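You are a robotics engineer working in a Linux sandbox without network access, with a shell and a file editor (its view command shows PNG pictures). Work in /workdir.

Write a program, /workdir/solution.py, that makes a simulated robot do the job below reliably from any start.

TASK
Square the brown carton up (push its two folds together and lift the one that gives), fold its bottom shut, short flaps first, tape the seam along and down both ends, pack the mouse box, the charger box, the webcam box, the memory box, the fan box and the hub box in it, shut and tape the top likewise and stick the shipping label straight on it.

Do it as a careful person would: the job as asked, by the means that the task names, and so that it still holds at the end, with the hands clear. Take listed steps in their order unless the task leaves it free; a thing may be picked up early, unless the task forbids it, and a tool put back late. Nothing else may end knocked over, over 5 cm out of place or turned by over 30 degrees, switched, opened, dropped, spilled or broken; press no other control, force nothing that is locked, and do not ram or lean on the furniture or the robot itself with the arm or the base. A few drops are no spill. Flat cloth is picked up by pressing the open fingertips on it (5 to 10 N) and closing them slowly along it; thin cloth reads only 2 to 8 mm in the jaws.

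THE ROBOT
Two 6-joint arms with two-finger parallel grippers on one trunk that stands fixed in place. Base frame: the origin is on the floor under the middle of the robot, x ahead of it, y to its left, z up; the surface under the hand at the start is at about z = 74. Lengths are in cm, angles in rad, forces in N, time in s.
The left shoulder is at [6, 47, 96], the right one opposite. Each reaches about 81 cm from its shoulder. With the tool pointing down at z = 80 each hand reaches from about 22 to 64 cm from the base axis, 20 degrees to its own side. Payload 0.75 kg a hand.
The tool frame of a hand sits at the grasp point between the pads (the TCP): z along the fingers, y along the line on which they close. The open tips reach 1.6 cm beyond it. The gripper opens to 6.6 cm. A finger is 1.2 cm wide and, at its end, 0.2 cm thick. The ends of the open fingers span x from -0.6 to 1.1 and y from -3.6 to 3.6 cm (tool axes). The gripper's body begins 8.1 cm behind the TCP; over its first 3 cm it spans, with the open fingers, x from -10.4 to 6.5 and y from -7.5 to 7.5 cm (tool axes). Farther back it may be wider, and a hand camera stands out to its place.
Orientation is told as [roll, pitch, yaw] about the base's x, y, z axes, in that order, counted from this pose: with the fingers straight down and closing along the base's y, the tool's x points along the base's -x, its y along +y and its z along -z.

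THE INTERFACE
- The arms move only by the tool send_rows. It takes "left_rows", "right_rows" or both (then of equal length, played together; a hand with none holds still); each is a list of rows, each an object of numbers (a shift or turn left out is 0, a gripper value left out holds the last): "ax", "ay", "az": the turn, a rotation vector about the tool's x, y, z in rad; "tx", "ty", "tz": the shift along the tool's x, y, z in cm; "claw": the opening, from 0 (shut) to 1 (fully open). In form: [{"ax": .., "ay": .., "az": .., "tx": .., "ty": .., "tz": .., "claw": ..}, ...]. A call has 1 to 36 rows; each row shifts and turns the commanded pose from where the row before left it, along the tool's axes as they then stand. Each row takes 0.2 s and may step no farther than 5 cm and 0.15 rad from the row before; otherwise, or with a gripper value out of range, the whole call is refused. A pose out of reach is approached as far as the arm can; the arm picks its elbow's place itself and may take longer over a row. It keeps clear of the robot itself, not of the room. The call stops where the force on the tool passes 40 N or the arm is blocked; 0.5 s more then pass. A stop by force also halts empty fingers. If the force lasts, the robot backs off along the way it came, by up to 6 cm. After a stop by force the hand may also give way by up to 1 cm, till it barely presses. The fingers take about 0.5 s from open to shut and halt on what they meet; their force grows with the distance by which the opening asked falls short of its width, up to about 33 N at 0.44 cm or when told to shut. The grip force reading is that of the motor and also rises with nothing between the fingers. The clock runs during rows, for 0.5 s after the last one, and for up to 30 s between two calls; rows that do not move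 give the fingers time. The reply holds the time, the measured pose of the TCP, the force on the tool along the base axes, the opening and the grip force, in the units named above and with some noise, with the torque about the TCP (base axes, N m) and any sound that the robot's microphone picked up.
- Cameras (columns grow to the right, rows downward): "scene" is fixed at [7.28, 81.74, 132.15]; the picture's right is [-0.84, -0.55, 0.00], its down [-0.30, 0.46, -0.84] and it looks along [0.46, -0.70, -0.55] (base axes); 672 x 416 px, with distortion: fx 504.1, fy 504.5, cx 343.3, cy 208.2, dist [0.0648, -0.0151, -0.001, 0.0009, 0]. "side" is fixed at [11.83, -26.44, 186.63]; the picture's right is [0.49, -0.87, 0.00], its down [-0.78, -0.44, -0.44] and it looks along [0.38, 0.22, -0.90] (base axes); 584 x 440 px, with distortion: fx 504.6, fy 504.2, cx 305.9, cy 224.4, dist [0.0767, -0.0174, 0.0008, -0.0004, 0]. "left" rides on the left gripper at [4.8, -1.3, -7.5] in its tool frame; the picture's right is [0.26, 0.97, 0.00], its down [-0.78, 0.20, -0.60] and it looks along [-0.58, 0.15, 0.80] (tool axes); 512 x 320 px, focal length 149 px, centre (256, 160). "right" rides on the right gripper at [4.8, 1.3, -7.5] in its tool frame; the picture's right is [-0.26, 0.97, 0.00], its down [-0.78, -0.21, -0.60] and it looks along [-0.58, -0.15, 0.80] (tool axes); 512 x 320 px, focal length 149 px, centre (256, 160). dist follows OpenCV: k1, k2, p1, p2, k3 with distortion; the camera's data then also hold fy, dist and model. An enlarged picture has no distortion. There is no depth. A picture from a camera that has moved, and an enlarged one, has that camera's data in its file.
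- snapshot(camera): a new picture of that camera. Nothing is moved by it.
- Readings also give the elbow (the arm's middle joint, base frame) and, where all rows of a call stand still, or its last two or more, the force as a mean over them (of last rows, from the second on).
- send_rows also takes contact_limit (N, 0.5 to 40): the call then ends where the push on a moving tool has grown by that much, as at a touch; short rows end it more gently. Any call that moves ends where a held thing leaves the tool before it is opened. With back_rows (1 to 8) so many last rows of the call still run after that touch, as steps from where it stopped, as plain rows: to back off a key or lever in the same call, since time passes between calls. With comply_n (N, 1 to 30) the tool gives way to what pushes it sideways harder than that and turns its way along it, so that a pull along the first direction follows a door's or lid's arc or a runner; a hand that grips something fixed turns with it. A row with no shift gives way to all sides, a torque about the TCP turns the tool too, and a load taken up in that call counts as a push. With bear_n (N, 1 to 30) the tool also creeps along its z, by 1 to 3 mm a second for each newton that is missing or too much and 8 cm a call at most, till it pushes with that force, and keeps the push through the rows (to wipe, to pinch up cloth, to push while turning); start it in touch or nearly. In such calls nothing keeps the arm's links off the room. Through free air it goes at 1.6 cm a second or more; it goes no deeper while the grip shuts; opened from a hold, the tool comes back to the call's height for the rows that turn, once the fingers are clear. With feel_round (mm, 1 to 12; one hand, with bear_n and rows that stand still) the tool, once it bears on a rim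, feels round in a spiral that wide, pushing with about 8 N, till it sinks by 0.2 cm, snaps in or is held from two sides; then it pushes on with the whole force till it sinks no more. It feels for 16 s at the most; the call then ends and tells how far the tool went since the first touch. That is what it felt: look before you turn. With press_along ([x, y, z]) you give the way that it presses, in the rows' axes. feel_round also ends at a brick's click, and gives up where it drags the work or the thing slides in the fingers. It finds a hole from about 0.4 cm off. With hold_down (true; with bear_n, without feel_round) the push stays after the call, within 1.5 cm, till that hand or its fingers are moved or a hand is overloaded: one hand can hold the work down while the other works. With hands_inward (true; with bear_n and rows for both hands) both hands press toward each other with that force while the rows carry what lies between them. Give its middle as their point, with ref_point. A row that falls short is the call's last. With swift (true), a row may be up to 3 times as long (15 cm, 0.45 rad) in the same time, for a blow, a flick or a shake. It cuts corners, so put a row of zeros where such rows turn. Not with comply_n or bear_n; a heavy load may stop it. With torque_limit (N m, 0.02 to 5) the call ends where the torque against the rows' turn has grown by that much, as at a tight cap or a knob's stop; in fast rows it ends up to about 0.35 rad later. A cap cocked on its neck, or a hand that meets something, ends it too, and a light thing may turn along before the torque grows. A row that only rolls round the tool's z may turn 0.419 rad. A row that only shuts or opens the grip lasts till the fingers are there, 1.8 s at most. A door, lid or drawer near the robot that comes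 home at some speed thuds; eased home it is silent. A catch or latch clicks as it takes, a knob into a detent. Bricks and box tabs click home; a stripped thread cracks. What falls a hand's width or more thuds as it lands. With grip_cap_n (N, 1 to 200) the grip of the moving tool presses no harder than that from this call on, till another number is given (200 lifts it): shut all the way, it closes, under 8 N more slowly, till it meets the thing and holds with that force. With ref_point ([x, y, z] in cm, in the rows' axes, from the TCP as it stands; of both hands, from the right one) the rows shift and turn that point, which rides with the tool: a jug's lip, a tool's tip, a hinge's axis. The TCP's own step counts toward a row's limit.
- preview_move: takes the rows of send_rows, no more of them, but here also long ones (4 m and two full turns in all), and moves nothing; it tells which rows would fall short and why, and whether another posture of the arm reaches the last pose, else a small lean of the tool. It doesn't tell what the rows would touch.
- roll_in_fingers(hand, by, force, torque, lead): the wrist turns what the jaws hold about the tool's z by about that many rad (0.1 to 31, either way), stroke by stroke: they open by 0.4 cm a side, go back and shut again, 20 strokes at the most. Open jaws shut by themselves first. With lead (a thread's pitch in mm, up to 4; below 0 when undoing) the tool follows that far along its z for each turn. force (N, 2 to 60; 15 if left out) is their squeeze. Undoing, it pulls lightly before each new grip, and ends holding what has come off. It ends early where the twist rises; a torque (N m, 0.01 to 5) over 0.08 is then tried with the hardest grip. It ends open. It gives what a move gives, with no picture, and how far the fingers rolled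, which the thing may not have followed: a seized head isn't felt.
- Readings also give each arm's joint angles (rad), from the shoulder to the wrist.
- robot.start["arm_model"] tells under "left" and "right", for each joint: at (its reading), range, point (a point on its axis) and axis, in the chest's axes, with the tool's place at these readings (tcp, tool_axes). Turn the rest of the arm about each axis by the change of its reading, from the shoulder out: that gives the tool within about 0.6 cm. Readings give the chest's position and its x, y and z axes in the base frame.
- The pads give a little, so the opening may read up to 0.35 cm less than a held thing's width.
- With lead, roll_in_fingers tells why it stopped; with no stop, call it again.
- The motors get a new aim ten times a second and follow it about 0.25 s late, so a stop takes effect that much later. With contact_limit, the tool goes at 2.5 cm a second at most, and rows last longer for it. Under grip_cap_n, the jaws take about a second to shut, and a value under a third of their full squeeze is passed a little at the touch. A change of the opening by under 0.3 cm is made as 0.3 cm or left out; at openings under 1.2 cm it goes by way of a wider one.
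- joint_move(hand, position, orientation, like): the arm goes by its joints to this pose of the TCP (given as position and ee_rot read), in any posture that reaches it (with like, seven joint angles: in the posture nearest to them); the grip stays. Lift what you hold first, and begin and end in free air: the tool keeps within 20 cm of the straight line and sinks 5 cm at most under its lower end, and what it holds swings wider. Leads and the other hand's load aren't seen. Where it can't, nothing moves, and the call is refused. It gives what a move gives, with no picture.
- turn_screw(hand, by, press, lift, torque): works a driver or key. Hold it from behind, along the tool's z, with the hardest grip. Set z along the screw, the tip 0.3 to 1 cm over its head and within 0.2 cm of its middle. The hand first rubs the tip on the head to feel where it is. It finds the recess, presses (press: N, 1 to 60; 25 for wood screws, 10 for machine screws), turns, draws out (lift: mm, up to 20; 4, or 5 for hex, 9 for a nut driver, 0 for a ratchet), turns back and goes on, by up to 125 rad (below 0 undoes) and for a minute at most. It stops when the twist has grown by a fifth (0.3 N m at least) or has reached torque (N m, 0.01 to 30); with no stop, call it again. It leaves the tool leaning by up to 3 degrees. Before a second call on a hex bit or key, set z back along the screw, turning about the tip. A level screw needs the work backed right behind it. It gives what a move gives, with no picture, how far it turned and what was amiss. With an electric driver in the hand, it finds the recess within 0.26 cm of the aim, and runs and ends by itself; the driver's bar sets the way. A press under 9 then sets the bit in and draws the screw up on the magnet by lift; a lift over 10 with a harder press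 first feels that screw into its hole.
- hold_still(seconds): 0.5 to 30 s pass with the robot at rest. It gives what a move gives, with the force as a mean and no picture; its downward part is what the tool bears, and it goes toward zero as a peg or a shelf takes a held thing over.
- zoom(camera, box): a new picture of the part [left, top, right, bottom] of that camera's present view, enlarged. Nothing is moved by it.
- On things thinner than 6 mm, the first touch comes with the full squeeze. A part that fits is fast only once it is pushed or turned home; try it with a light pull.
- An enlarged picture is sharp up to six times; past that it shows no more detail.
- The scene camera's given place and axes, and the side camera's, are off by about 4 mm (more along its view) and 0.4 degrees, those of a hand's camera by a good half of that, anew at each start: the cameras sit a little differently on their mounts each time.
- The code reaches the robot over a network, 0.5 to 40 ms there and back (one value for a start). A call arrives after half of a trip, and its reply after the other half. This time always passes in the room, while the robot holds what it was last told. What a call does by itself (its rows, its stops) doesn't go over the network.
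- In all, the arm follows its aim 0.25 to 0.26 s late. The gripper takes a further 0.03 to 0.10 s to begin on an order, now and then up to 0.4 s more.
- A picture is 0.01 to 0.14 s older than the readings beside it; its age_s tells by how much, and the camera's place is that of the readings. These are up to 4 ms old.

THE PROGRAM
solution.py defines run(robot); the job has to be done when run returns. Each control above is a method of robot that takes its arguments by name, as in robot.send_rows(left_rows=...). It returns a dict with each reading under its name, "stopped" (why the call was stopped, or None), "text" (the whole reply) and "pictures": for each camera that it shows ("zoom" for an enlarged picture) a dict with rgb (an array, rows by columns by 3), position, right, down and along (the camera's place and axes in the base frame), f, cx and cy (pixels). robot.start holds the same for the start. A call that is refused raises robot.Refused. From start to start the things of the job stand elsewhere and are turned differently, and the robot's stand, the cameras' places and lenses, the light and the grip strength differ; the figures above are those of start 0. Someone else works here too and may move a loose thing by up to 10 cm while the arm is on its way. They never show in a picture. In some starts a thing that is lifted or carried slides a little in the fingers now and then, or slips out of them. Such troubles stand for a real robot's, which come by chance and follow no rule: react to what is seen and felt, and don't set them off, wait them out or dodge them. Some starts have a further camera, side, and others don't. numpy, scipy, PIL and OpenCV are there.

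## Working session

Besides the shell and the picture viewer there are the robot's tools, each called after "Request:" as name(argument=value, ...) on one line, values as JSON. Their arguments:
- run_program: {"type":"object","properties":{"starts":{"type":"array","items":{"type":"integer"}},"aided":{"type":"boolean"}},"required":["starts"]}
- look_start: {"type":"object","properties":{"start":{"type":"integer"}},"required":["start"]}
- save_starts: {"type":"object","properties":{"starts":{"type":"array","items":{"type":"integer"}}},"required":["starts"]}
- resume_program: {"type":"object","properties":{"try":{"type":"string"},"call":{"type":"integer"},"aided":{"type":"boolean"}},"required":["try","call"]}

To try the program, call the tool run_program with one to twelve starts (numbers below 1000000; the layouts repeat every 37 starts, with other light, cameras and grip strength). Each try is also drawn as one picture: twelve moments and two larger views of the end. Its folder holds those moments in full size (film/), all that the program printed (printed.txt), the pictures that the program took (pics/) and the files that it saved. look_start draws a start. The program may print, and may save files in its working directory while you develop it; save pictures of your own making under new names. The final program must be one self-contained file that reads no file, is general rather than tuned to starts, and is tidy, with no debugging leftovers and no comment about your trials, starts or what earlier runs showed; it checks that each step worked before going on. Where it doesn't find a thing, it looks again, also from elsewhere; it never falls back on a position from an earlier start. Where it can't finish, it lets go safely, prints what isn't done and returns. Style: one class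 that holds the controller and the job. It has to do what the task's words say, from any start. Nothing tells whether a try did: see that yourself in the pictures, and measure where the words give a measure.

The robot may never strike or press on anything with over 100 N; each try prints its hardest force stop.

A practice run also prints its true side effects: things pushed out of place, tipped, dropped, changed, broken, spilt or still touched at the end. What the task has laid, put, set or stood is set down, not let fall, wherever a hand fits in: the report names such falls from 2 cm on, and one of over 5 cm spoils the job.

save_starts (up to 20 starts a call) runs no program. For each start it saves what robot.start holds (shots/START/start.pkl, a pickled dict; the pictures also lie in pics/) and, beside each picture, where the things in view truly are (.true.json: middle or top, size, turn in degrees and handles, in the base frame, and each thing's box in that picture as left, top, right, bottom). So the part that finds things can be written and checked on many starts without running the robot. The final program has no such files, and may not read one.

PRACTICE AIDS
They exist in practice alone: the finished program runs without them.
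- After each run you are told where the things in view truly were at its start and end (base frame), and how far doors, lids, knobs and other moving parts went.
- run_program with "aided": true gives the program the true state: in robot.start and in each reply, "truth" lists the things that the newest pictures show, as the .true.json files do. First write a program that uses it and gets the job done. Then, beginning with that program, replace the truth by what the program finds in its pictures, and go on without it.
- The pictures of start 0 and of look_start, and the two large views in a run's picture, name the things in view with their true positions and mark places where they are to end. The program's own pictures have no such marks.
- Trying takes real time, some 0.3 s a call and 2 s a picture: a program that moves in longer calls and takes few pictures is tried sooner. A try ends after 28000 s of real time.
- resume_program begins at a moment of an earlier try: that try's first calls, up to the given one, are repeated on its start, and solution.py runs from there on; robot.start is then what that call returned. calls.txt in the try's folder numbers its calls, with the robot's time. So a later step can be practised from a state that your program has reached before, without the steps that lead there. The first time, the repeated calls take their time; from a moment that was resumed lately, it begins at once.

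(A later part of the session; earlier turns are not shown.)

```bash
cd /workdir && sed -n 262,364p p/g_job.py
```

```text
        frame = self.hover('carton', {hand: [pinching(side, 5.5), pinching(side)]}, 5)
        self.move({hand: [pinching(side, 3)]}, 10, frame)
        self.settle(hand)
        self.move({hand: [pinching(side)]}, 6, frame)
        self.grip(hand, 0)
        if not .1 < self.width(hand) < .6:
            raise RuntimeError('the flap is not in the fingers')
        self.hold(hand, 'carton')

    def let_go_of_flap(self, hand):
        self.release(hand, 4.6)
        self.move({hand: [compose(self.aim(hand), (-6 * UP, np.eye(3)))]}, 10)

    def carry_tube(self, hand, poses):
        self.move({hand: [compose(pose, pinching(SIDE[hand])) for pose in poses[:-1]]}, 8)
        self.move({hand: [compose(poses[-1], pinching(SIDE[hand]))]}, 4)

    def stand_up(self):
        self.park(LEFT)
        self.pinch(RIGHT)
        place, axes = self.things['carton'].pose
        standing = self.stand_place + (TABLE + REST_HEIGHT['tube'] + .1) * UP, turn(-UP * SQUARE)
        self.carry_tube(RIGHT, [(place + 4 * UP, axes), (at_height((place + standing[0]) / 2, 92), axes @ turn(-.5 * AHEAD)),
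                                shifted(standing, 4 * UP), standing])
        self.let_go_of_flap(RIGHT)
        self.things['carton'].pose = shifted(standing, -.1 * UP)
        self.find('carton', [RIGHT], [0])

    def fold_short_flap(self, hand):
        """Bends a short flap of the tube in, so far that it stays shut, while the other hand holds the tube."""
        side, index = SIDE[hand], 2 if hand == LEFT else 1
        out = -side * AHEAD
        start = shifted(at_short_corner(side, 0, 6.8, 6.55), 1.5 * out)
        for push in 155, 160, 164:
            sweep = [at_short_corner(side, *step) for step in ((50, 6.3), (70, 5.5), (90,), (115,), (135,), (push,))]
            frame = self.things['carton'].pose
            self.approach(hand, [shifted(start, 6 * UP + 1.5 * out), start] + sweep, frame, 0)
            self.move({hand: [start]}, 12, frame)
            self.settle(hand)
            self.move({hand: [at_short_corner(side, angle, 6.8, 6.55) for angle in (0, 25)]}, 3, frame)
            self.move({hand: sweep}, 8, frame)
            self.wait(12)
            self.move({hand: [at_short_corner(side, *step) for step in ((120,), (90,), (40,), (15, 12))]}, 10, frame)
            self.things['carton'].angles[index] = np.radians(87)
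            if self.find('carton', [hand], [0, index]).angles[index] > np.radians(82):
                return
        raise RuntimeError('a short flap does not stay down')

    def fold_bottom_short_flaps(self):
        self.pinch(RIGHT)
        self.fold_short_flap(LEFT)
        self.let_go_of_flap(RIGHT)
        self.park(RIGHT)
        self.pinch(LEFT)
        self.fold_short_flap(RIGHT)
        self.park(RIGHT)
        place = self.things['carton'].pose[0]
        poses = [(place + 1.5 * UP, turn(UP * np.radians(yaw))) for yaw in (-90, -60, -30, 0)]
        end = at_height(self.tape_place, TABLE + REST_HEIGHT['tube']), poses[-1][1]
        self.carry_tube(LEFT, poses + [shifted(end, 1.5 * UP), end])
        self.let_go_of_flap(LEFT)
        self.things['carton'].pose = end
        self.find('carton', [LEFT], [0])

    def close_long_flaps(self):
        """Folds the long flaps down from both sides; the left hand stays across the seam."""
        carton = self.things['carton']
        if carton.angles[3] < -.5:
            runs = {hand: [shifted(at_long_edge(side, -90), 3 * side * ACROSS + rise * UP) for rise in (9, 0)]
                    + [at_long_edge(side, angle) for angle in (-90, -75, -60, -45, -30, -15, 0)] for hand, side in SIDE.items()}
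        else:
            runs = {hand: [shifted(behind_long_flap(side, 0, 5), vec(0, out * side, rise)) for out, rise in ((4, 8), (1.5, 0))]
                    for hand, side in SIDE.items()}
        angles = 5, 15, 30, 45, 60, 75, 90
        runs[LEFT] += [behind_long_flap(1, angle, 5 + angle / 90, angle / 120) for angle in angles]
        runs[RIGHT] += [behind_long_flap(-1, angle, 5 - angle / 200, angle / 50) for angle in angles]
        frame = self.hover('carton', runs, 0)
        self.move({hand: run[1:2] for hand, run in runs.items()}, 10, frame)
        self.settle(*HANDS)
        self.move({hand: run[2:] for hand, run in runs.items()}, 5.5, frame)
        self.move({LEFT: [behind_long_flap(1, 90, radius, .3) for radius in (7.5, 9.2)]}, 3, frame)
        self.move({LEFT: [behind_long_flap(1, 90, 9.2, 2.3)], RIGHT: [behind_long_flap(-1, 90, 4.5, -1)]}, 3, frame)
        self.move({RIGHT: [behind_long_flap(-1, 90, -7.5, -8)]}, 15, frame)
        self.things['carton'].angles[1:] = SQUARE
        if self.find('carton', [RIGHT], [0, 3, 4]).angles[3:].min() < np.radians(80):
            raise RuntimeError('the long flaps do not shut')

    def clamp_and_turn(self, start, end, height):
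        """Takes the carton between the fingertips of both hands and tips it a quarter turn toward the robot."""
        def both(*steps):
            return {hand: [clamping(side, *step) for step in steps] for hand, side in SIDE.items()}

        self.move(both((start, SQUARE, 2.5), (start, SQUARE, 1)))
        self.settle(*HANDS)
        self.move(both((start, SQUARE, -.6)), 3)
        self.move(both((at_height(start, height), SQUARE, -.6), (at_height(end, height), 0, -.6)), 8)
        self.move(both((end, 0, -.6)), 5)
        self.move(both((end, 0, 2)), 4)

    def turn_over(self):
        grip, crate = vec(2, 0, .7), at_height(PACKING_PLACE, TABLE + REST_HEIGHT['crate'])
        frame = self.hover('carton', {hand: [clamping(side, grip + 10 * UP, SQUARE, 5), clamping(side, grip, SQUARE, 0), clamping(side, grip, 0, 0)]
                                      for hand, side in SIDE.items()}, 5.3)
```

```bash
cd /workdir && cat p/e_arms.py p/f_look.py
```

```text
# ---------------------------------------------------------------- the robot at work

FIELDS = {'carton': ((40, 8), (22, 25)), 'gun': ((44, -32), (20, 28)), 'feeder': ((52, -46), (26, 24)),
          **{name: ((50, 22), (28, 46)) for name in ('mouse', 'webcam', 'memory', 'fan', 'charger', 'hub')}}
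TABLE_TOP = np.array([block((10, -90, 70), (110, 90, TABLE))])
BACKDROP = np.array([block((72, -90, TABLE), (110, 90, 130))])
NOTHING = np.zeros((0, 5, 3))
PACKING_PLACE = vec(37.5, 6, 0)
CARRYING_HEIGHT = 93.


def finger_points(opening):
    return np.array([(x * (.6 + .29 * back), side * (opening / 2 + outer * (.25 + .27 * back)), TIP - back)
                     for back in (0, 1.2, 2.5, 4, 5.5, 7.1) for x in (-1, 0, 1) for side in (-1, 1) for outer in (0, 1)])


BODY_POINTS = lattice(HAND_BODY, 3.8)


def hand_points(pose, opening):
    return pose[0] + np.vstack([finger_points(opening), BODY_POINTS]) @ pose[1].T


def gap_between(points, solids):
    return distances(points, solids).min(initial=99)


def steps_needed(start, end, speed):
    turned = norm(turn_of(end[1] @ start[1].T))
    return int(max(norm(end[0] - start[0]) / (.2 * speed), turned / min(.12, .012 * speed))) + 1


def straight(start, end, count):
    """Poses in even steps after the start, up to the end."""
    spin = turn_of(end[1] @ start[1].T)
    return [(start[0] + share * (end[0] - start[0]), turn(share * spin) @ start[1]) for share in np.arange(1, count + 1) / count]


def filled(poses):
    return poses[:1] + [pose for start, end in zip(poses, poses[1:]) for pose in straight(start, end, steps_needed(start, end, 15))]


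def lifted(pose, height):
    return at_height(pose[0], height), pose[1]


class Packer:
    """Keeps what is known of the arms, the cameras and the things, and does the job step by step."""

    def __init__(self, robot):
        self.robot, self.reading, self.cameras = robot, robot.start, robot.start['pictures']
        self.error = {camera: np.zeros(len(NO_ERROR) if camera in HANDS else 6) for camera in self.cameras}
        self.mount = {camera: view_of(camera, picture, None, None).told for camera, picture in self.cameras.items()}
        self.arm = {hand: SimpleNamespace(held=None, grasp=None, load=0., way=np.zeros(6)) for hand in HANDS}
        for hand in HANDS:
            self.mount[hand] = compose(inverse(forward(hand, self.joints(hand))[0]), self.mount[hand])
            self.take_over(hand)
        self.things, self.wood = {}, {}
        self.gun_way = self.handle_width = self.flat_place = self.stand_place = self.tape_place = None

    # ------------------------------------------------------------ moving

    def joints(self, hand):
        return np.delete(self.reading[hand + '_joint angles'], 2) * MIRROR[hand]

    def width(self, hand):
        return self.reading[hand + '_width']

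    def tool(self, hand, joints):
        return forward(hand, joints, self.error[hand])[0]

    def at(self, hand):
        return self.tool(hand, self.joints(hand))

    def aim(self, hand):
        return self.tool(hand, self.arm[hand].wish)

    def lag(self, hand):
        """How far the tool is kept from its aim."""
        return self.at(hand)[0] - self.aim(hand)[0]

    def take_over(self, hand):
        """Goes on from where the arm is."""
        arm = self.arm[hand]
        arm.wish, arm.bias, arm.synced = self.joints(hand), np.zeros(6), False
        arm.command = forward(hand, arm.wish)[0]

    def sync(self, hand):
        """In free air, makes the robot's commanded pose the one that is kept here."""
        arm = self.arm[hand]
        place, axes = arm.command
        try:
            self.reading = self.robot.joint_move(hand=hand, position=place.tolist(), like=list(self.reading[hand + '_joint angles']),
                                                 orientation=Rotation.from_matrix(axes @ DOWNWARD).as_euler('xyz').tolist())
        except self.robot.Refused:
            return
        arm.synced = not self.reading['stopped']

    def row(self, hand, joints):
        """The row that brings the arm to these joint angles, for all its sag and friction."""
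        arm = self.arm[hand]
        sag, friction = sag_and_friction(hand, joints, arm.load)
        arm.way = np.clip(arm.way + 4 * (joints - arm.wish) / friction, -1, 1)
        arm.bias, arm.wish = arm.bias * np.exp(-1.5 * np.abs(joints - arm.wish).max()), joints
        shift, axes = compose(inverse(arm.command), forward(hand, joints - sag + arm.way * friction + arm.bias)[0])
        spin = turn_of(axes)
        share = 1 / max(1, norm(shift) / 4.95, norm(spin) / .148)
        arm.command = compose(arm.command, (share * shift, turn(share * spin)))
        return dict(zip(('tx', 'ty', 'tz', 'ax', 'ay', 'az'), (share * np.r_[shift, spin]).tolist()))

    def play(self, paths, opening=None):
        """Sends the arms along equally long lists of joint angles."""
        for start in range(0, max(map(len, paths.values())), 36):
            rows = {hand + '_rows': [self.row(hand, joints) for joints in path[start:start + 36]] for hand, path in paths.items()}
            for hand_rows in rows.values() if opening is not None else ():
                hand_rows[0]['claw'] = float(np.clip(opening / FULL_OPENING, 0, 1))
            self.reading = self.robot.send_rows(**rows)
            for hand, arm in self.arm.items():
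                if arm.held:
                    self.things[arm.held].pose = compose(self.at(hand), arm.grasp)
            if self.reading['stopped'] or 'out of reach' in self.reading['text']:
                for hand in paths:
                    self.take_over(hand)
                raise RuntimeError(f"the arm stopped short ({self.reading['stopped'] or 'out of reach'})")

    def wait(self, seconds):
        self.reading = self.robot.hold_still(seconds=seconds)

    def grip(self, hand, opening):
        self.play({hand: [self.arm[hand].wish] * 4}, opening)

    def hold(self, hand, name, load=0.):
        arm = self.arm[hand]
        arm.held, arm.grasp, arm.load = name, compose(inverse(self.at(hand)), self.things[name].pose), load

    def release(self, hand, opening):
        self.arm[hand].held, self.arm[hand].load = None, 0.
        self.grip(hand, opening)

    def holding(self, hand, pose):
        """The tool pose that gives the held thing this pose."""
        return compose(pose, inverse(self.arm[hand].grasp))

    def settle(self, *hands, within=.2):
        """In free air, trims the command till the tools are at their aims."""
        for _ in range(3):
            astray = [hand for hand in hands if norm(self.lag(hand)) > within
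                      or norm(turn_of(self.at(hand)[1].T @ self.aim(hand)[1])) > .015]
            if not astray:
                return
            for hand in astray:
                arm = self.arm[hand]
                miss = arm.wish - self.joints(hand)
                miss *= np.abs(miss) > .0012
                arm.bias, arm.way = arm.bias + miss.clip(-.03, .03), np.where(miss, np.sign(miss), arm.way)
            self.play({hand: [self.arm[hand].wish] * 2 for hand in astray})

    def track(self, hand, poses, joints):
        """The joint angles for a run of close poses; None if the arm cannot follow it."""
        path = [joints]
        for pose in poses:
            path.append(backward(hand, pose, self.error[hand], path[-1]))
            if path[-1] is None or np.abs(path[-1] - path[-2]).max() > .9:
                return None
        return path[1:]

    def posture(self, hand, poses):
        """Joint angles at the first pose from which the arm can go through them all; None if there are none."""
        first = backward(hand, poses[0], self.error[hand], margin=-9)
        if first is None:
            return None
        flipped = np.r_[first[:3], wrap(first[3] + np.pi), -first[4], wrap(first[5] + np.pi)]
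        run = filled(poses)
        paths = (self.track(hand, run, joints) for joints in (first, flipped))
        return next((path[0] for path in paths if path), None)

    def move(self, goals, speed=15., frame=(np.zeros(3), np.eye(3))):
        """Takes the tools through their lists of poses, in straight lines and in step."""
        runs = {hand: [self.aim(hand)] for hand in goals}
        for poses in zip(*goals.values()):
            ends = dict(zip(goals, (compose(frame, pose) for pose in poses)))
            count = max(steps_needed(runs[hand][-1], ends[hand], speed) for hand in goals)
            for hand in goals:
                runs[hand] += straight(runs[hand][-1], ends[hand], count)
        paths = {hand: self.track(hand, run[1:], self.arm[hand].wish) for hand, run in runs.items()}
        if None in paths.values():
            raise RuntimeError('a pose is out of reach')
        self.play(paths)

    def solids(self, *without):
        return np.vstack([NOTHING] + [solids_of(item) for name, item in self.things.items() if name not in without])

    def arm_solids(self, hand):
        return arm_solids(hand, self.joints(hand), self.error[hand], self.width(hand))

    def obstacles(self, hand):
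        other = RIGHT if hand == LEFT else LEFT
        return np.vstack([TABLE_TOP, BACKDROP, PLATFORM, self.arm_solids(other), self.solids(self.arm[hand].held)])

    def joint_line(self, hand, start, end):
        """Joint angles in even steps that fit in rows."""
        count = int(np.abs(end - start).max() / .125) + 1
        while True:
            path = list(np.linspace(start, end, count + 1))
            poses = [self.tool(hand, joints) for joints in path]
            worst = max(max(norm(a[0] - b[0]) / 4.2, norm(turn_of(a[1].T @ b[1])) / .125) for a, b in zip(poses, poses[1:]))
            if worst <= 1:
                return path[1:]
            count = int(count * worst) + 1

    def route(self, hand, goal):
        """Joint angles that lead to the goal, clear of all that is known."""
        arm, obstacles = self.arm[hand], self.obstacles(hand)
        carried = [lattice(placed(shape(self.things[arm.held].kind, ())[0], arm.grasp), 3)] if arm.held else []
        local = np.vstack([finger_points(self.width(hand)), BODY_POINTS] + carried)

        def gaps(joints):
            (place, axes), elbow, wrist, _ = forward(hand, joints, self.error[hand])
            return np.minimum(distances(place + local @ axes.T, obstacles).min(1),
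                              distances(np.linspace(elbow, wrist, 7), obstacles).min(1) - 5)

        def above(joints):
            pose = self.tool(hand, joints)
            inward = unit(at_height(SHOULDER[hand] - pose[0], 0))
            ways = 6 * UP, 14 * UP + 4 * inward, 24 * UP + 10 * inward, 8 * UP - 8 * pose[1][:, 2]
            found = (backward(hand, shifted(pose, way), self.error[hand], joints) for way in ways)
            return [()] + [(tuple(joints),) for joints in found if joints is not None]

        @functools.lru_cache(None)
        def leg(start, end, margin):
            path = self.joint_line(hand, vec(*start), vec(*end))
            return path if all((gaps(joints) >= np.minimum(margin, least)).all() for joints in path) else None

        least = np.minimum(gaps(arm.wish), gaps(goal)) - .3
        middle, dice = (arm.wish + goal) / 2, np.random.default_rng(0)
        vias = [PARK * MIRROR[hand]] + [np.clip(middle - vec(0, .4, 0, 0, 0, 0) + dice.normal(0, .4, 6), LOWEST + .1, HIGHEST - .1)
                                        for _ in range(12)]
        routes = [(tuple(arm.wish), *out, *via, *back, tuple(goal)) for out, via, back in
                  itertools.product(above(arm.wish), [()] + [(tuple(via),) for via in vias], above(goal))]
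        routes.sort(key=lambda stops: norm(np.diff(stops, axis=0) * (2, 2, 2, 1, 1, .5)).sum())
        for margin, stops in itertools.product((3, 1.3), routes):
            if all(leg(*ends, margin) for ends in zip(stops, stops[1:])):
                return [joints for ends in zip(stops, stops[1:]) for joints in leg(*ends, margin)]
        raise RuntimeError('the arm finds no free way')

    def travel(self, hand, goal, opening=None):
        if np.abs(goal - self.arm[hand].wish).max() > 1e-3 or opening is not None:
            self.play({hand: self.route(hand, goal) + [goal]}, opening)
        if not self.arm[hand].synced:
            self.sync(hand)

    def approach(self, hand, poses, frame=(np.zeros(3), np.eye(3)), opening=None):
        """Travels to the first pose, in a posture from which the others can be followed."""
        goal = self.posture(hand, [compose(frame, pose) for pose in poses])
        if goal is None:
            raise RuntimeError('a pose is out of reach')
        self.travel(hand, goal, opening)

    def park(self, *hands):
        for hand in hands:
            self.travel(hand, PARK * MIRROR[hand])

    # ------------------------------------------------------------ looking

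    def picture(self, camera, box):
        joints = self.joints(camera) if camera in HANDS else None
        hidden = np.vstack([PLATFORM] + [grown(self.arm_solids(hand), .3) for hand in HANDS])
        view = view_of(camera, self.robot.zoom(camera=camera, box=box)['pictures']['zoom'], joints, hidden)
        view.pose, view.wood = camera_pose(view, self.error[camera]), self.wood.get(camera)
        return view

    def look(self, point, radius, hands=()):
        """Enlarged pictures of what is round the point, from the fixed cameras and from these hands."""
        views = []
        for camera, picture in self.cameras.items():
            if camera in hands or camera not in HANDS:
                eye, axes = compose(self.at(camera), self.mount[camera]) if camera in HANDS else self.mount[camera]
                local, size = (point - eye) @ axes, vec(*picture['rgb'].shape[1::-1])
                scale = picture['f'] / max(local[2], 1)
                middle, half = local[:2] * scale + (picture['cx'], picture['cy']), radius * scale * vec(1.3, 1)
                low, high = np.clip([middle - half, middle + half], 0, size)
                if local[2] > 1 and (high - low).min() > 12:
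                    views.append(self.picture(camera, np.r_[low, high].astype(int).tolist()))
        return views

    def look_around(self):
        """Pictures of the whole table, from the fixed cameras and from many postures of the free hands."""
        free = [hand for hand in HANDS if not self.arm[hand].held]
        self.park(*free)
        views = [view for point in ((48, 38, 76), (62, 3, 82), (48, -36, 76)) for view in self.look(vec(*point), 24)]
        for hand in free:
            for joints in CALIBRATION_POSTURES * MIRROR[hand]:
                if gap_between(hand_points(self.tool(hand, joints), FULL_OPENING), self.solids()) > 4:
                    self.travel(hand, joints)
                    self.wait(.5)
                    views.append(self.picture(hand, [76, 0, 436, 225]))
            self.park(hand)
        return views

    def peer(self, hand, eyes, point):
        """Takes a hand's camera to the first of these places that it can reach, facing the point."""
        obstacles = self.obstacles(hand)
        for eye, roll in itertools.product(eyes, np.radians((0, 30, -30, 60, -60, 90, -90, 120, -120))):
            axes = axes_from(point - eye, np.cross(point - eye, UP)) @ turn(UP * roll) @ turn(-.35 * AHEAD)
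            pose = compose((eye, axes), inverse(self.mount[hand]))
            joints = backward(hand, pose, self.error[hand], margin=.1)
            if joints is not None and gap_between(hand_points(pose, FULL_OPENING), obstacles) > 2:
                return self.travel(hand, joints, FULL_OPENING)
        raise RuntimeError('the hand finds no place to look from')

    def spot(self, name, item, views, half=None, loose=()):
        """The thing as the views show it, near its place or in a field round that; None if they do not."""
        axes = np.abs(item.pose[1].T)
        freedom = np.r_[axes @ ON_TABLE[:3], axes @ ON_TABLE[3:], [.1 * (i in loose) for i in range(len(item.angles))]]
        if half is None:
            turns = np.radians(np.arange(-16, 17, 4))
        else:
            turns = ALL_ROUND if name == 'gun' else HALF_ROUND
        match = best_match(item, views, self.solids(name), freedom, turns, half)
        return match if match and match.quality > .5 and match.quality + match.colour > 1.1 else None

    def find(self, name, hands=(), loose=()):
        """Looks where a thing is expected, then round about, then from many places."""
        item = self.things[name]
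        ends = corners(solids_of(item)).reshape(-1, 3)
        middle, radius = ends.mean(0), norm(np.ptp(ends, axis=0)) * .45 + 3
        match = (self.spot(name, item, self.look(middle, radius, hands), None, loose)
                 or self.spot(name, item, self.look(middle, radius + 12, hands), (13, 13), loose)
                 or self.spot(name, item, self.look_around(), (35, 60), loose))
        if not match:
            raise RuntimeError(f'the {name} is not to be seen')
        self.things[name] = thing(match.kind, match.pose[0], 0, match.angles, match.pose[1])
        for hand, arm in self.arm.items():
            if arm.held == name:
                self.hold(hand, name, arm.load)
        return self.things[name]

    def hover(self, name, runs, opening=None):
        """Brings the hands to the first of their poses at a thing, and makes sure that it is there."""
        for _ in range(4):
            before = self.things[name].pose
            for hand, poses in runs.items():
                self.approach(hand, poses, before, opening)
            after = self.find(name, list(runs)).pose
            if norm(after[0] - before[0]) < 2 and norm(turn_of(after[1] @ before[1].T)) < .2:
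                return after
        raise RuntimeError(f'the {name} does not stay in place')

    def gauge(self, hand, freedom):
        """Looks how the held thing sits in the fingers."""
        arm = self.arm[hand]
        item = self.things[arm.held]
        radius = norm(np.ptp(corners(solids_of(item)).reshape(-1, 3), axis=0)) / 2 + 3
        match = fit(item, self.look(item.pose[0], radius, [hand]), self.solids(arm.held), freedom, (2., 1., .5))
        if match.quality > .5:
            item.pose = match.pose
            self.hold(hand, arm.held, arm.load)

    def survey(self):
        """Calibrates arms and cameras against each other, and finds the things."""
        for hand in HANDS:
            self.sync(hand)
        views = self.look_around()
        table = grid(vec(50, 0, TABLE), 17, 60, 2).reshape(-1, 3)
        for camera in self.cameras:
            colours = [sample(view.rgb, project(view, table)[None])[0][within(view, project(view, table))
                                                                      & ~crossed(view.pose[0], table, view.hidden)]
                       for view in views if view.camera == camera]
            self.wood[camera] = np.median(np.vstack(colours + [255 * WOOD]), 0)
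        for view in views:
            view.wood = self.wood[view.camera]
        rays = matched_rays(views)
        if adjust(views, self.error, rays, (.08, .04, .02, .01, .005, .003)) < 100:
            raise RuntimeError('the cameras share too little to be calibrated')
        self.things = {}
        for name, (middle, half) in FIELDS.items():
            guess = thing(name, (*middle, TABLE + (BOXES[name][2] / 2 if name in BOXES else REST_HEIGHT.get(name, 0))))
            if name == 'carton':
                guess = thing('lying', guess.pose[0], -SQUARE, (np.radians(88), 0, 0, 0, 0))
            match = self.spot(name, guess, views, half)
            if not match:
                raise RuntimeError(f'the {name} is not to be seen')
            self.things[name] = match
        for _ in range(2):
            adjust(views, self.error, rays, (.003, .002), list(self.things.values()))
            for name, item in self.things.items():
                self.things[name] = fit(item, views, self.solids(name), np.r_[ON_TABLE, 0 * item.angles], (.6, .4))
        self.things = {name: thing(item.kind, item.pose[0], 0, item.angles, item.pose[1]) for name, item in self.things.items()}
        self.lay_out_work()
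```

```bash
cd /workdir && cat p/d_poses.py p/b_things.py; cat tail.py build
```

```text
# ---------------------------------------------------------------- where the hands go
# These poses are in the axes of the thing that is worked on. A side is 1 for the left hand and -1
# for the right one. The angles of walls, flaps and the tape gun are in degrees here.

def at_fold(side, along, height, lean):
    """Open fingers at a fold of the flat carton, leaning away from it."""
    return fingertips(vec(along, 0, height), mix(-UP, side * AHEAD, lean), -side * AHEAD)


def under_wall(angle, radius=13., push=0.):
    """Open fingers behind the wall that rises from the flat carton."""
    along, _, height = radius * mix(AHEAD, UP, np.radians(angle))
    return at_fold(-1, HALF_LENGTH - push + along, CARD + height, min(1.1, .55 + .35 * np.radians(angle)))


def pinning(height, back=0.):
    """Shut fingers that hold the lying carton down by its lowest flap."""
    way = mix(ACROSS, AHEAD, .4)
    return fingertips(vec(-2, -12.1, height) - back * way, mix(-UP, way, .87), -UP)


def pinching(side, back=0.):
    """Fingers round the upper flap of the tube's left wall."""
    axes = axes_from(mix(-UP, side * AHEAD, .6), -side * AHEAD)
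    return vec(-4 * side, 8.15 + .22 * back, 11.4) - back * axes[:, 2], axes


def beside_flap(hinge, out, angle, radius, proud):
    """A point off the outer face of a flap that has turned inward by the angle."""
    return hinge + radius * mix(UP, -out, np.radians(angle)) + proud * mix(out, UP, np.radians(angle))


def at_short_corner(side, angle, radius=5., across=5.8):
    """Shut fingers behind a short flap, near the wall that the other hand holds."""
    out = -side * AHEAD
    point = beside_flap(vec(-10.9 * side, across, SHORT_HINGE), out, angle, radius, .45)
    return fingertips(point, .35 * ACROSS - UP - (.45 if angle < 126 else .2) * out, -ACROSS)


def at_short_middle(side, angle):
    """Shut fingers behind the middle of a short flap: the far one for the left hand."""
    point = beside_flap(vec(10.9 * side, -.5 * side, SHORT_HINGE), side * AHEAD, angle, 5.5, .5)
    return fingertips(point, mix(-UP, -side * ACROSS, .45), -side * ACROSS)


def leaning(side, point, lean=1.):
    """Shut fingers that lean out to their own side, flat face down."""
    return fingertips(point, mix(-UP, -side * ACROSS, lean), -AHEAD)


def behind_long_flap(side, angle, radius, down=0.):
    return leaning(side, beside_flap(vec(-2, 7.85 * side, LONG_HINGE - down), side * ACROSS, angle, radius, .33))


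def inside_long_flap(side, angle):
    point = beside_flap(vec(0, 7.85 * side, LONG_HINGE), side * ACROSS, angle, 6, -.35)
    return leaning(side, point, .3 - .12 * np.radians(angle))


def at_long_edge(side, angle):
    """A finger's face against the free edge of a long flap that is spread outward."""
    lean = np.interp(angle, (-90, -60, -30), (.8, .58, .4))
    edge = beside_flap(vec(-2, 8.15 * side, LONG_HINGE), side * ACROSS, angle, FLAP, 0)
    return leaning(side, edge + 3 * mix(-UP, -side * ACROSS, lean - .26), lean)


def clamping(side, point, roll, gap):
    """Open fingertips square on a long wall, beside the point."""
    axes = turn(ACROSS * (roll + .15)) @ axes_from(-side * ACROSS, -UP)
    return point + side * (HALF_WIDTH + CARD + gap + TIP) * ACROSS, axes


def shoving(gap):
    """Open fingertips low on the left wall."""
    return fingertips(vec(0, 8.6 + gap, -.6), -ACROSS - .36 * UP, -UP)


AT_HANDLE = vec(-4.8, -1.7, 0), DOWNWARD


def rolling(along, height, tilt):
    """The tape gun, hanging with its roller over the seam."""
    axes = turn(UP * .06 * max(0, tilt - 35) / 35) @ axes_from(-ACROSS, mix(-UP, AHEAD, np.radians(tilt)))
    return vec(along, 0, LID + height) - axes @ ROLLER, axes


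def reared(pull, pitch, swing):
    """The tape gun in the axes of its place: raised on its tip, pulled along, and swung round its roll."""
    tip, raised = ROLLER + vec(.65, 0, -2.9), turn(pitch * ACROSS)
    axes = turn(-swing * UP) @ raised
    return tip + pull + raised @ (ROLL - tip) - axes @ ROLL, axes


def at_label(point, swing):
    """Fingers above and below the near end of a label."""
    axes = axes_from(mix(AHEAD, -UP, .6), -ACROSS) @ turn(ACROSS * swing)
    return point - TIP * axes[:, 2], axes


def gripping(size, flip, lift, shift, tilt=0., roll=0., skew=0.):
    """Fingers round a box, and their opening; None if they do not fit it so."""
    across = size[(flip + 1) % 2]
    need = across / np.cos(skew) + 1.3 * abs(np.tan(skew)) + 1.6 * abs(np.tan(roll))
    axes = turn(UP * (flip * SQUARE + skew)) @ turn(AHEAD * roll) @ turn(ACROSS * tilt) @ DOWNWARD
    opening = min(FULL_OPENING, need + 1.8)
    height = max(lift, .35 + .6 * abs(axes[2, 0]) + opening / 2 * abs(axes[2, 1]), size[2] - 2.2)
    if need > 6.15 or height + across / 2 * abs(axes[2, 1]) > size[2] - .6:
        return None
    tip = (height - size[2] / 2) * UP - shift * mix(AHEAD, ACROSS, flip * SQUARE)
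    return (tip - TIP * axes[:, 2], axes), opening


def awkwardness(lean):
    return np.abs(lean) @ (1, 3, 2)


LEANS = sorted(np.radians(list(itertools.product((0, -12, 12, -24, 24, -35, 35, -45, 45, -52, 52), (0, -8, 8, -15, 15),
                                                 (0, -12, 12, -24, 24)))), key=awkwardness)

# How each box is packed, in this order: where the middle of its bottom comes to lie, the way of its
# long side, the way that it leans in the hand and by how many degrees, and where it is held (height
# and shift). The low boxes lie at the ends, under the short flaps.
PACKING = {name: SimpleNamespace(place=vec(*place), way=way, out=out, lean=np.radians(lean), lift=lift, shift=shift, aside=aside)
           for name, place, way, out, lean, lift, shift, aside in (
               ('hub', (6.2, 3.3, 0), ACROSS, AHEAD, 25, 1.1, -2.2, 0),
               ('fan', (7.15, -4, 0), ACROSS, AHEAD, 25, 1.1, 1.3, 0),
               ('memory', (-6.5, -1.5, 0), ACROSS, -AHEAD, 25, .8, 0, 0),
               ('webcam', (0, 5.5, 0), -AHEAD, ACROSS, 15, 3.2, 1.8, -1.2),
               ('mouse', (0, -3.05, -.2), ACROSS, AHEAD, 0, 1.6, 0, 1.4),
               ('charger', (0, -2.5, 3.6), ACROSS, AHEAD, 0, 1.2, 0, 0))}
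FLOOR = -4.4


def packed(name):
    """The pose in the carton at which a box is let go: on its inner edge, if it leans."""
    plan, size = PACKING[name], BOXES[name]
    lean = turn(np.cross(plan.out, UP) * plan.lean)
    edge = plan.place + FLOOR * UP - size[1] / 2 * plan.out
    return edge + lean @ (size[1] * plan.out + size[2] * UP) / 2, lean @ turn(UP * heading(plan.way))

# ---------------------------------------------------------------- the things
# A thing has a kind, a pose and, if it is the carton, the angles of its shear and of its upper
# flaps (far, near, left, right: 0 is upright, a quarter turn is shut).

BOXES = {'hub': vec(7.4, 3.6, 2.4), 'fan': vec(5.5, 5.5, 2.4), 'memory': vec(8, 4.2, 2),
         'webcam': vec(7, 5, 4.6), 'mouse': vec(9.6, 5.6, 3.8), 'charger': vec(9, 4.8, 3.4)}
HALF_LENGTH, HALF_WIDTH, CARD, FLAP = 11., 8., .3, 8.1
SHORT_HINGE, LONG_HINGE, LID = 4.7, 5.1, 5.35
SQUARE = np.pi / 2
LABEL = vec(11.4, 7.6, .02)
ROLL, ROLLER = vec(3.6, .85, 0), vec(14.15, -5.05, 0)
REST_HEIGHT = {'lying': 0., 'tube': 13.1, 'crate': 5.2, 'gun': 2.9, 'feeder': 7.5}


def thing(kind, place, yaw=0., angles=(), axes=None):
    return SimpleNamespace(kind=kind, pose=(vec(*place), turn(UP * yaw) if axes is None else axes), angles=vec(*angles))


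def carton_solids(angles, lower):
    """Walls and flaps round the carton's middle: x along the long walls, z along the tube."""
    across = mix(ACROSS, AHEAD, angles[0])
    walls = ((HALF_LENGTH * AHEAD, across, HALF_WIDTH, SHORT_HINGE), (-HALF_LENGTH * AHEAD, -across, HALF_WIDTH, SHORT_HINGE),
             (HALF_WIDTH * across, -AHEAD, HALF_LENGTH, LONG_HINGE), (-HALF_WIDTH * across, AHEAD, HALF_LENGTH, LONG_HINGE))
    solids = []
    for (middle, along, half, hinge), upper in zip(walls, angles[1:]):
        out = np.cross(along, UP)
        solids.append(block((0, -half, -hinge), (CARD, half, hinge), (middle, axes_from(UP, out))))
        for up, angle in ((UP, upper), (-UP, lower)):
            pose = middle + CARD / 2 * out + hinge * up, axes_from(mix(up, -out, angle), mix(out, up, angle))
            solids.append(block((-CARD / 2, .2 - half, 0), (CARD / 2, half - .2, FLAP), pose))
    return np.array(solids)


def lying_middle(shear):
    """The pose of the tube in the axes of the wall that it lies on."""
    return HALF_WIDTH * mix(UP, AHEAD, shear) + (CARD + .05) * UP, turn(AHEAD * SQUARE)


def drum(middle, radius, half):
    return [block((-.96 * radius, -.27 * radius, -half), (.96 * radius, .27 * radius, half), (middle, turn(UP * angle)))
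            for angle in np.arange(6) * np.pi / 6]


def shape(kind, angles):
    """A thing's solids and edges in its own axes, and those of the solids that have its colour."""
    if kind == 'gun':
        handle = np.array([block((-15.3, -2.65, -1.55), (-2.6, -.75, 1.55))])
        painted = np.vstack([handle, drum(ROLL, 5.4, 2.4)])
        rings = (ROLL + 2.4 * UP, 5.4), (ROLL - 2.4 * UP, 5.4), (ROLL + 2.45 * UP, 3.8), (ROLLER + 2.7 * UP, 1.1, 8)
        edges = np.vstack([box_edges(handle)] + [ring_edges(*ring) for ring in rings])
        return np.vstack([painted, drum(ROLLER, 1.2, 2.7)[::2]]), edges, painted
    if kind == 'feeder':
        solids = np.array([block(-LABEL / 2, LABEL / 2), block((-3.3, -5.95, -7.5), (8.4, 5.95, -.1))])
        return solids, box_edges(solids), solids[:1]
    if kind == 'label':
        solids = np.array([block(-LABEL / 2, LABEL / 2)])
    elif kind in BOXES:
        solids = np.array([block(-BOXES[kind] / 2, BOXES[kind] / 2)])
    else:
        solids = carton_solids(angles, SQUARE if kind == 'crate' else 0)
    if kind == 'lying':
        solids = placed(solids, lying_middle(angles[0]))
    return solids, box_edges(solids, 2.5 if len(solids) == 1 else 4), solids


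def solids_of(item):
    return placed(shape(item.kind, item.angles)[0], item.pose)


def nudged(item, by):
    """The thing shifted and turned along its own axes, with its angles changed."""
    place, axes = compose(item.pose, (by[:3], turn(by[3:6])))
    return thing(item.kind, place, angles=item.angles + by[6:], axes=axes)




# ======================= DEV TAIL
import pickle, sys, time, traceback, re, os
np.set_printoptions(precision=2, suppress=True, linewidth=190)
LOG = open('log.txt', 'w', buffering=1)
def log(*a): print(*a, file=LOG)
def caller():
    f = sys._getframe(2); out = []
    while f and len(out) < 3:
        n = f.f_code.co_name
        if n not in ('move', 'play', 'find', 'spot', 'move_gun', 'wrapped', 'run', 'work', '<lambda>', 'call', 'attempt'): out.append('%s:%d' % (n, f.f_lineno))
        if n == 'wrapped': break
        f = f.f_back
    return ' '.join(out)
class Proxy:
    def __init__(s, r): s.r = r; s.n = 0; s.start = r.start; s.Refused = r.Refused; s.T = {}; s.t = 0; s.fresh = {}
    def __getattr__(s, k):
        def call(**kw):
            try: out = getattr(s.r, k)(**kw)
            except s.Refused as e: log('  REFUSED', k, str(e)[:200]); raise
            s.n += 1; s.t = out.get('t', s.t)
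            for t in out.get('truth') or []: s.T[t['name']] = t; s.fresh[t['name']] = s.n
            for l in out['text'].split('\n'):
                if 'heard' in l or 'out of reach' in l: log('   ', s.n, l[:160])
            if out.get('stopped'): log('  STOPPED', s.n, out['stopped'])
            return out
        return call
def truth_of(P, name, item):
    T = P.robot.T; ok = lambda n: n in T and P.robot.fresh[n] > P.robot.n - 6
    def d(c, yaw, per):
        return 'err %s %.1f' % (item.pose[0] - c, np.degrees(wrap(heading(item.pose[1][:, 0]) - np.radians(yaw), per)))
    if name in BOXES and ok(name + ' box'):
        t = T[name + ' box']; return d(t['centre'], t['yaw'], SQUARE) + ' tilt %s' % t.get('tilt')
    if name == 'gun' and ok('red tape gun'): t = T['red tape gun']; return d(t['centre'], t['yaw'], 2 * np.pi) + ' tilt %s' % t.get('tilt')
    if name in ('feeder', 'label') and ok('shipping label'): t = T['shipping label']; return d(t['centre'], t['yaw'], SQUARE)
    if name == 'carton':
        s = ''
        if ok('brown carton'):
            t = T['brown carton']; s = 'T %s %s' % (t['centre'], t['yaw'])
            if item.kind == 'lying': s = d(t['centre'], t['yaw'], SQUARE)
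            else:
                c = [compose(item.pose, (k * HALF_WIDTH * mix(ACROSS, AHEAD, item.angles[0]) + k * .15 * ACROSS, np.eye(3)))[0] for k in (1, -1)]
                c = min(c, key=lambda c: norm(c - t['centre'])); s = 'err %s %.1f' % (c - t['centre'], np.degrees(wrap(heading(item.pose[1][:, 0]) - np.radians(t['yaw']), SQUARE)))
        return s + ' ' + ' '.join('%s%s=%.0f' % (n.split()[2][0] + n.split()[2][1], n.split()[3][0], t['now']) for n, t in sorted(T.items()) if 'now' in t and 'carton' in n and ok(n))
    return ''
def overlay(views, items, name):
    ims = []
    for v in views[:8]:
        im = v.rgb[..., ::-1].copy()
        for it in items:
            e = world_edges(it); m = edge_marks(v, e, solids_of(it), .5)
            for a, b in project(v, e[m.index]) if m else (): cv2.line(im, tuple((a * 16).astype(int).tolist()), tuple(((a + .6 * (b - a)) * 16).astype(int).tolist()), (255, 0, 255), 1, cv2.LINE_AA, 4)
        ims.append(cv2.resize(im, (int(330 * im.shape[1] / im.shape[0]), 330), interpolation=cv2.INTER_AREA))
    if ims: cv2.imwrite(name + '.jpg', np.hstack(ims))
def show(item): return '%s %s yaw %.1f%s' % (item.kind, item.pose[0], np.degrees(heading(item.pose[1][:, 0])), ' %s' % np.degrees(item.angles).round() if len(item.angles) else '')
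def keep(views):
    return [SimpleNamespace(**{**vars(v), 'shades': None, 'rgb': cv2.imencode('.jpg', v.rgb, [1, 97])[1]}) for v in views]
class Dev(Packer):
    def spot(s, name, item, views, *a, **k):
        global best_match
        real, got = best_match, []
        def spy(*a, **k): got.append(real(*a, **k)); return got[-1]
        best_match = spy
        try: m = super().spot(name, item, views, *a, **k)
        finally: best_match = real
        g = m or got[-1]; tag = 'f%04d_%s' % (s.robot.n, name)
        if g:
            log('  ', s.robot.n, 'spot' if m else 'MISS', name, show(g), 'q%.2f c%.2f' % (g.quality, getattr(g, 'colour', 0)), 'moved %.1f' % norm(g.pose[0] - item.pose[0]), '|', truth_of(s, name, g), '|', caller())
            if len(views) < 9: overlay(views, [g], tag)
        else: log('  ', s.robot.n, 'NOTHING', name)
        if len(views) < 9 and OPT.get('keep'): pickle.dump((name, item, keep(views), a, s.solids(name), s.robot.T), open(tag + '.pkl', 'wb'))
        return m
    def look(s, *a, **k):
        s.last = super().look(*a, **k); return s.last
    def gauge(s, hand, *a, **k):
        name = s.arm[hand].held; before = s.arm[hand].grasp; it = s.things[name]; old = thing(it.kind, it.pose[0], 0, it.angles, it.pose[1])
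        out = super().gauge(hand, *a, **k); g = s.arm[hand].grasp; tag = 'f%04d_held' % s.robot.n
        log('  ', s.robot.n, 'gauge', name, 'slid', before[1].T @ (g[0] - before[0]), np.degrees(turn_of(before[1].T @ g[1])).round(1), 'w %.2f' % s.width(hand), '|', truth_of(s, name, s.things[name]), '|', caller())
        overlay(s.last, [s.things[name]], tag)
        if OPT.get('keep'): pickle.dump((name, old, keep(s.last), a, s.solids(name), s.robot.T), open(tag + '.pkl', 'wb'))
        return out
    def check_tape(s):
        views = []; look = s.look
        s.look = lambda *a, **k: (views.append(look(*a, **k)), views[-1])[1]
        def tracer(frame, ev, arg):
            if frame.f_code.co_name != 'check_tape': return None
            if ev == 'return' and 'excess' in frame.f_locals: log('   tape', np.max(frame.f_locals['excess'], 0))
            return tracer
        sys.settrace(tracer)
        try: super().check_tape()
        finally:
            sys.settrace(None); del s.look
            if len(views) > 1: overlay([v for v in views[0] if v.camera == RIGHT] + views[1], [], 'f%04d_tape' % s.robot.n)
    def play(s, paths, *a, **k):
        try: return super().play(paths, *a, **k)
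        finally:
            if OPT.get('v', 1): log('    .', s.robot.n, 't%.0f' % s.robot.t, ' '.join('%s %s lag%s F%s w%.2f%s' % (h[0], s.at(h)[0].round(1), s.lag(h).round(1), np.round(s.reading[h + '_force']), s.width(h), ' T%.2f h%.1f' % (s.reading[h + '_torque'][1], s.roller_height()) if s.arm[h].held == 'gun' else '') for h in paths), caller())
            if s.robot.n >= OPT.get('stop', 1e9): raise SystemExit
    def steps(s):
        def wrap_step(i, title, step):
            def wrapped():
                s.last = None
                if i not in s.saved: pickle.dump(({k: v for k, v in vars(s).items() if k != 'robot'}, s.robot.n), open('s%d.pkl' % i, 'wb'))
                s.saved.append(i)
                log('STEP', i, title, 'call', s.robot.n, 't %.0f' % s.robot.t, 'real %.0f' % (time.time() - T0))
                try: return step()
                except Exception as e:
                    log('ERROR', i, s.robot.n, repr(e), ['%s:%d' % (x.name, x.lineno) for x in traceback.extract_tb(e.__traceback__)[1:] if x.name not in ('play', 'spot')]); raise
            return title, wrapped
        return [wrap_step(i, *st) for i, st in enumerate(super().steps())][OPT.get('from', 0):OPT.get('to', 99)]
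T0 = time.time()
def run(robot):
    P = Proxy(robot)
    if 'state' in OPT:
        p = Dev.__new__(Dev); d, P.n = pickle.load(open(OPT['state'], 'rb')); vars(p).update(d); p.robot = P; p.resumed = True
    else: p = Dev(P)
    p.saved = []
    try:
        if 'pre' in OPT: exec(open('/workdir/x/%s.py' % OPT['pre']).read(), {**globals(), 's': p})
        p.work()
    except SystemExit: log('stopped as asked')
    except Exception as e: log('ABORT', traceback.format_exc()[-900:] if not isinstance(e, RuntimeError) else e)
    log('END call', P.n, 't %.0f' % P.t, 'real %.0f' % (time.time() - T0))
#!/usr/bin/env python3
"""./build [final] [run=069_start4 from=3] [to=5] [keep=1] [stop=N] [pre=code]"""
import sys,glob,pickle,re
src=''.join(open(f).read().rstrip('\n')+'\n\n\n' for f in sorted(glob.glob('/workdir/p/[a-z]_*.py')))
src=re.sub(r'\n\n\n(    # -----)',r'\n\n\1',src).rstrip('\n')+'\n'
O={}
for a in sys.argv[1:]:
    k,_,v=a.partition('='); O[k]=int(v) if v.isdigit() else v
if 'final' not in O:
    if 'run' in O:
        O['state']='/workdir/runs/%s/s%d.pkl'%(O['run'],O['from']); print('resume',O['run'],'call',pickle.load(open(O['state'],'rb'))[1])
    src=src.replace('for tries_left in 2, 1, 0:','for tries_left in range(OPT.get("tries", 2), -1, -1):')
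    src+=open('/workdir/tail.py').read()+'OPT = %r\n'%O
compile(src,'solution.py','exec'); open('/workdir/solution.py','w').write(src)
```

```bash
cd /workdir && cat p/a_geo.py
```

```text
"""Sets up a carton, packs six boxes in it, tapes it shut and labels it.

Lengths are in cm. A pose is a pair of a place and a matrix whose columns are its axes.
"""
import functools
import itertools
import re
from types import SimpleNamespace

import cv2
import numpy as np
from scipy.spatial.transform import Rotation

HANDS = LEFT, RIGHT = 'left', 'right'
SIDE = {LEFT: 1, RIGHT: -1}
AHEAD, ACROSS, UP = np.eye(3)
DOWNWARD = np.diag([-1., 1., -1.])
TABLE = 74.
TIP = 1.6
FULL_OPENING = 6.6


# ---------------------------------------------------------------- geometry

def vec(*values):
    return np.array(values, float)


def norm(v):
    return np.linalg.norm(v, axis=-1)


def unit(v):
    return v / np.maximum(norm(v), 1e-9)[..., None]


def turn(vector):
    """The matrix of a rotation vector."""
    return cv2.Rodrigues(np.asarray(vector, float))[0]


def turn_of(matrix):
    """The rotation vector of a matrix."""
    return Rotation.from_matrix(matrix).as_rotvec()


def wrap(angle, period=2 * np.pi):
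    return (angle + period / 2) % period - period / 2


def heading(v):
    return np.arctan2(v[1], v[0])


def mix(a, b, angle):
    """The direction that is turned from a toward b by the angle."""
    return a * np.cos(angle) + b * np.sin(angle)


def at_height(point, z):
    return vec(point[0], point[1], z)


def axes_from(z, x):
    """Axes with this z, and with their x as near to the given one as can be."""
    z = unit(z)
    x = unit(x - (x @ z) * z)
    return np.column_stack([x, np.cross(z, x), z])


def fingertips(point, z, x):
    """The tool pose that has the ends of the fingers at the point."""
    axes = axes_from(z, x)
    return point - TIP * axes[:, 2], axes


def shifted(pose, by):
    return pose[0] + by, pose[1]


def compose(outer, inner):
    return outer[0] + outer[1] @ inner[0], outer[1] @ inner[1]


def inverse(pose):
    return -pose[1].T @ pose[0], pose[1].T


def block(low, high, pose=(np.zeros(3), np.eye(3))):
    """A solid box between two corners, as five rows: its middle, its half size and its three axes."""
    low, high = vec(*low), vec(*high)
    return np.vstack([pose[0] + pose[1] @ (low + high) / 2, np.abs(high - low) / 2, pose[1].T])


def placed(solids, pose):
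    out = solids @ pose[1].T
    out[:, 0] += pose[0]
    out[:, 1] = solids[:, 1]
    return out


def grown(solids, by):
    out = solids.copy()
    out[:, 1] += by
    return out


CORNERS = np.array(list(itertools.product((-1., 1.), repeat=3)))
BOX_EDGES = np.array([(i, i | bit) for bit in (1, 2, 4) for i in range(8) if not i & bit])


def corners(solids):
    return solids[:, :1] + (CORNERS * solids[:, 1:2]) @ solids[:, 2:]


def box_edges(solids, piece=2.5):
    """The edges of boxes, cut into short pieces, without those across thin sheets."""
    pieces = []
    for solid, ends in zip(solids, corners(solids)):
        for (i, j), length in zip(BOX_EDGES, np.repeat(2 * solid[1, ::-1], 4)):
            if length > 1:
                cuts = np.linspace(ends[i], ends[j], int(length / piece + 1.5))
                pieces.append(np.stack([cuts[:-1], cuts[1:]], 1))
    return np.vstack(pieces)


def ring_edges(middle, radius, count=16):
    angles = np.linspace(0, 2 * np.pi, count + 1)[:, None]
    points = middle + radius * (1 + 3.3 / count ** 2) * mix(AHEAD, ACROSS, angles)
    return np.stack([points[:-1], points[1:]], 1)


def distances(points, solids):
    """How far each point lies outside each solid."""
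    beyond = np.abs((points - solids[:, :1]) @ solids[:, 2:].transpose(0, 2, 1)) - solids[:, 1:2]
    return norm(np.maximum(beyond, 0)) + np.minimum(beyond.max(-1), 0)


def crossed(eye, points, solids, reach=1.):
    """Whether the line of sight to each point meets a solid within this share of the way."""
    axes = solids[:, 2:].transpose(0, 2, 1)
    start, way = (eye - solids[:, :1]) @ axes, (points - eye) @ axes + 1e-9
    first, second = (-solids[:, 1:2] - start) / way, (solids[:, 1:2] - start) / way
    enter, leave = np.minimum(first, second).max(-1), np.maximum(first, second).min(-1)
    return ((enter < leave) & (enter > 0) & (enter < reach)).any(0)


def lattice(solids, step):
    """Points all through the solids."""
    points = []
    for solid in solids:
        steps = [np.linspace(-half, half, int(np.ceil(2 * half / step)) + 1) for half in solid[1]]
        points.append(solid[0] + np.array(list(itertools.product(*steps))) @ solid[2:])
    return np.vstack(points)


# ---------------------------------------------------------------- the arms
# Joints are counted as on the right arm. An arm's error holds the offsets of its six joints, the
# shift and the turn of its base, and the shift and the turn of its camera.

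SHOULDER = {hand: vec(6, 47 * SIDE[hand], 96) for hand in HANDS}
MIRROR = {LEFT: vec(-1, 1, 1, -1, 1, -1), RIGHT: np.ones(6)}
UPPER_ARM, ELBOW_OFFSET, FOREARM, WRIST_TO_TOOL = np.hypot(30, 5.955), np.arctan2(5.955, 30), 30., 19.97
LOWEST = vec(-3.054, -1.815, .5, -3.054, -1.8326, -3.054)
HIGHEST = vec(3.054, 1.2217, 3.1067, 3.054, 2.199, 3.054)
FLANGE = np.array([[0., 0, 1], [0, 1, 0], [-1, 0, 0]])
NO_ERROR = np.zeros(18)
PARK = vec(-.3, -.4, 1.95, 0, 1.6, 0)


def forward(hand, joints, error=NO_ERROR):
    """The tool's pose, the places of elbow and wrist, and the joints' axes."""
    q = joints + error[:6]
    base = turn(error[9:12]) @ turn(UP * q[0])
    shoulder = SHOULDER[hand] + error[6:9]
    elbow = shoulder + UPPER_ARM * base @ mix(UP, AHEAD, q[1] + ELBOW_OFFSET)
    forearm = base @ turn(ACROSS * (q[1] + q[2] - np.pi / 2))
    wrist = elbow + FOREARM * forearm[:, 0]
    rolled = forearm @ turn(AHEAD * q[3])
    end = rolled @ turn(ACROSS * q[4]) @ turn(AHEAD * q[5])
    axes = base[:, 2], base[:, 1], base[:, 1], forearm[:, 0], rolled[:, 1], end[:, 0]
    return (wrist + WRIST_TO_TOOL * end[:, 0], end @ FLANGE), elbow, wrist, np.array(axes)


def backward(hand, pose, error, near=None, margin=.03):
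    """The joints for a pose, in the posture nearest to the given joints; None if it is out of reach."""
    base = turn(error[9:12])
    wrist = base.T @ (pose[0] - WRIST_TO_TOOL * pose[1][:, 2] - SHOULDER[hand] - error[6:9])
    span = norm(wrist)
    if not 5 < span < UPPER_ARM + FOREARM - .15:
        return None
    lean = np.arctan2(norm(wrist[:2]), wrist[2])
    upper = lean - np.arccos((UPPER_ARM ** 2 + span ** 2 - FOREARM ** 2) / (2 * UPPER_ARM * span)) - ELBOW_OFFSET
    lower = lean + np.arccos((FOREARM ** 2 + span ** 2 - UPPER_ARM ** 2) / (2 * FOREARM * span))
    end = (base @ turn(UP * heading(wrist)) @ turn(ACROSS * (lower - np.pi / 2))).T @ pose[1] @ FLANGE.T
    roll, pitch = np.arctan2(end[1, 0], -end[2, 0]), np.arccos(np.clip(end[0, 0], -1, 1))
    spin = np.arctan2(end[0, 1], end[0, 2])
    postures = [vec(heading(wrist), upper, lower - upper, *rest) - error[:6]
                for rest in ((roll, pitch, spin), (wrap(roll + np.pi), -pitch, wrap(spin + np.pi)))]
    joints = postures[0]
    if near is not None:
        for posture in postures:
            posture[3::2] = near[3::2] + wrap(posture[3::2] - near[3::2])
        joints = min(postures, key=lambda posture: np.abs(posture - near).sum())
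    return joints if (joints > LOWEST + margin).all() and (joints < HIGHEST - margin).all() else None


def sag_and_friction(hand, joints, load):
    """How far the soft joints hang from their aim, and how far they trail it."""
    (tool, axes), elbow, wrist, spins = forward(hand, joints)
    pivots = np.array([SHOULDER[hand], SHOULDER[hand], elbow, wrist, wrist, wrist])

    def levers(point):
        return (np.cross(UP, point - pivots) * spins).sum(1) / 30

    gripper = levers(wrist + 8 * axes[:, 2])
    weight = gripper[1] + levers(wrist)[1] + .7 * levers(elbow)[1]
    sag = np.radians([0, .2 + .31 * weight, .35, 2.2 * gripper[3], .9 * gripper[4], 0])
    friction = np.radians([.22, .48 + .15 * weight, .48, .27, .3, .22])
    return sag + load * levers(tool) * vec(0, 1, 1, 3, 3, 0) * .0015, friction


HAND_BODY = np.array([block((-3.5, -7.5, -11), (2.5, 7.5, -7.5)), block((-11, -2.2, -14.5), (-5.5, 2.2, -9.7)),
                      block((-6, -3, -23), (3, 3, -11)), block((4, -2.5, -8.7), (6.3, 2.5, -6.6))])
PLATFORM = np.array([block((-30, -62, 80), (18, 62, 83.3))]
                    + [block((-1, 40 * side, 83), (13, 54 * side, 100)) for side in (-1, 1)])


def finger_solids(opening):
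    """The tapering fingers as steps, in the tool's axes."""
    return np.array([block((-.6 - .29 * back, side * opening / 2, TIP - back - 1.1),
                           (.6 + .29 * back, side * (opening / 2 + .25 + .27 * back), TIP - back + .9))
                     for side in (-1, 1) for back in (.9, 2.9, 4.9, 6.9)])


def arm_solids(hand, joints, error, opening):
    pose, elbow, wrist, axes = forward(hand, joints, error)
    links = [block((-4, -4, -4), (4, 4, norm(end - start) + 3), (start, axes_from(end - start, axes[1])))
             for start, end in ((SHOULDER[hand], elbow), (elbow, wrist))]
    return np.vstack([links, placed(np.vstack([HAND_BODY, finger_solids(opening)]), pose)])
```

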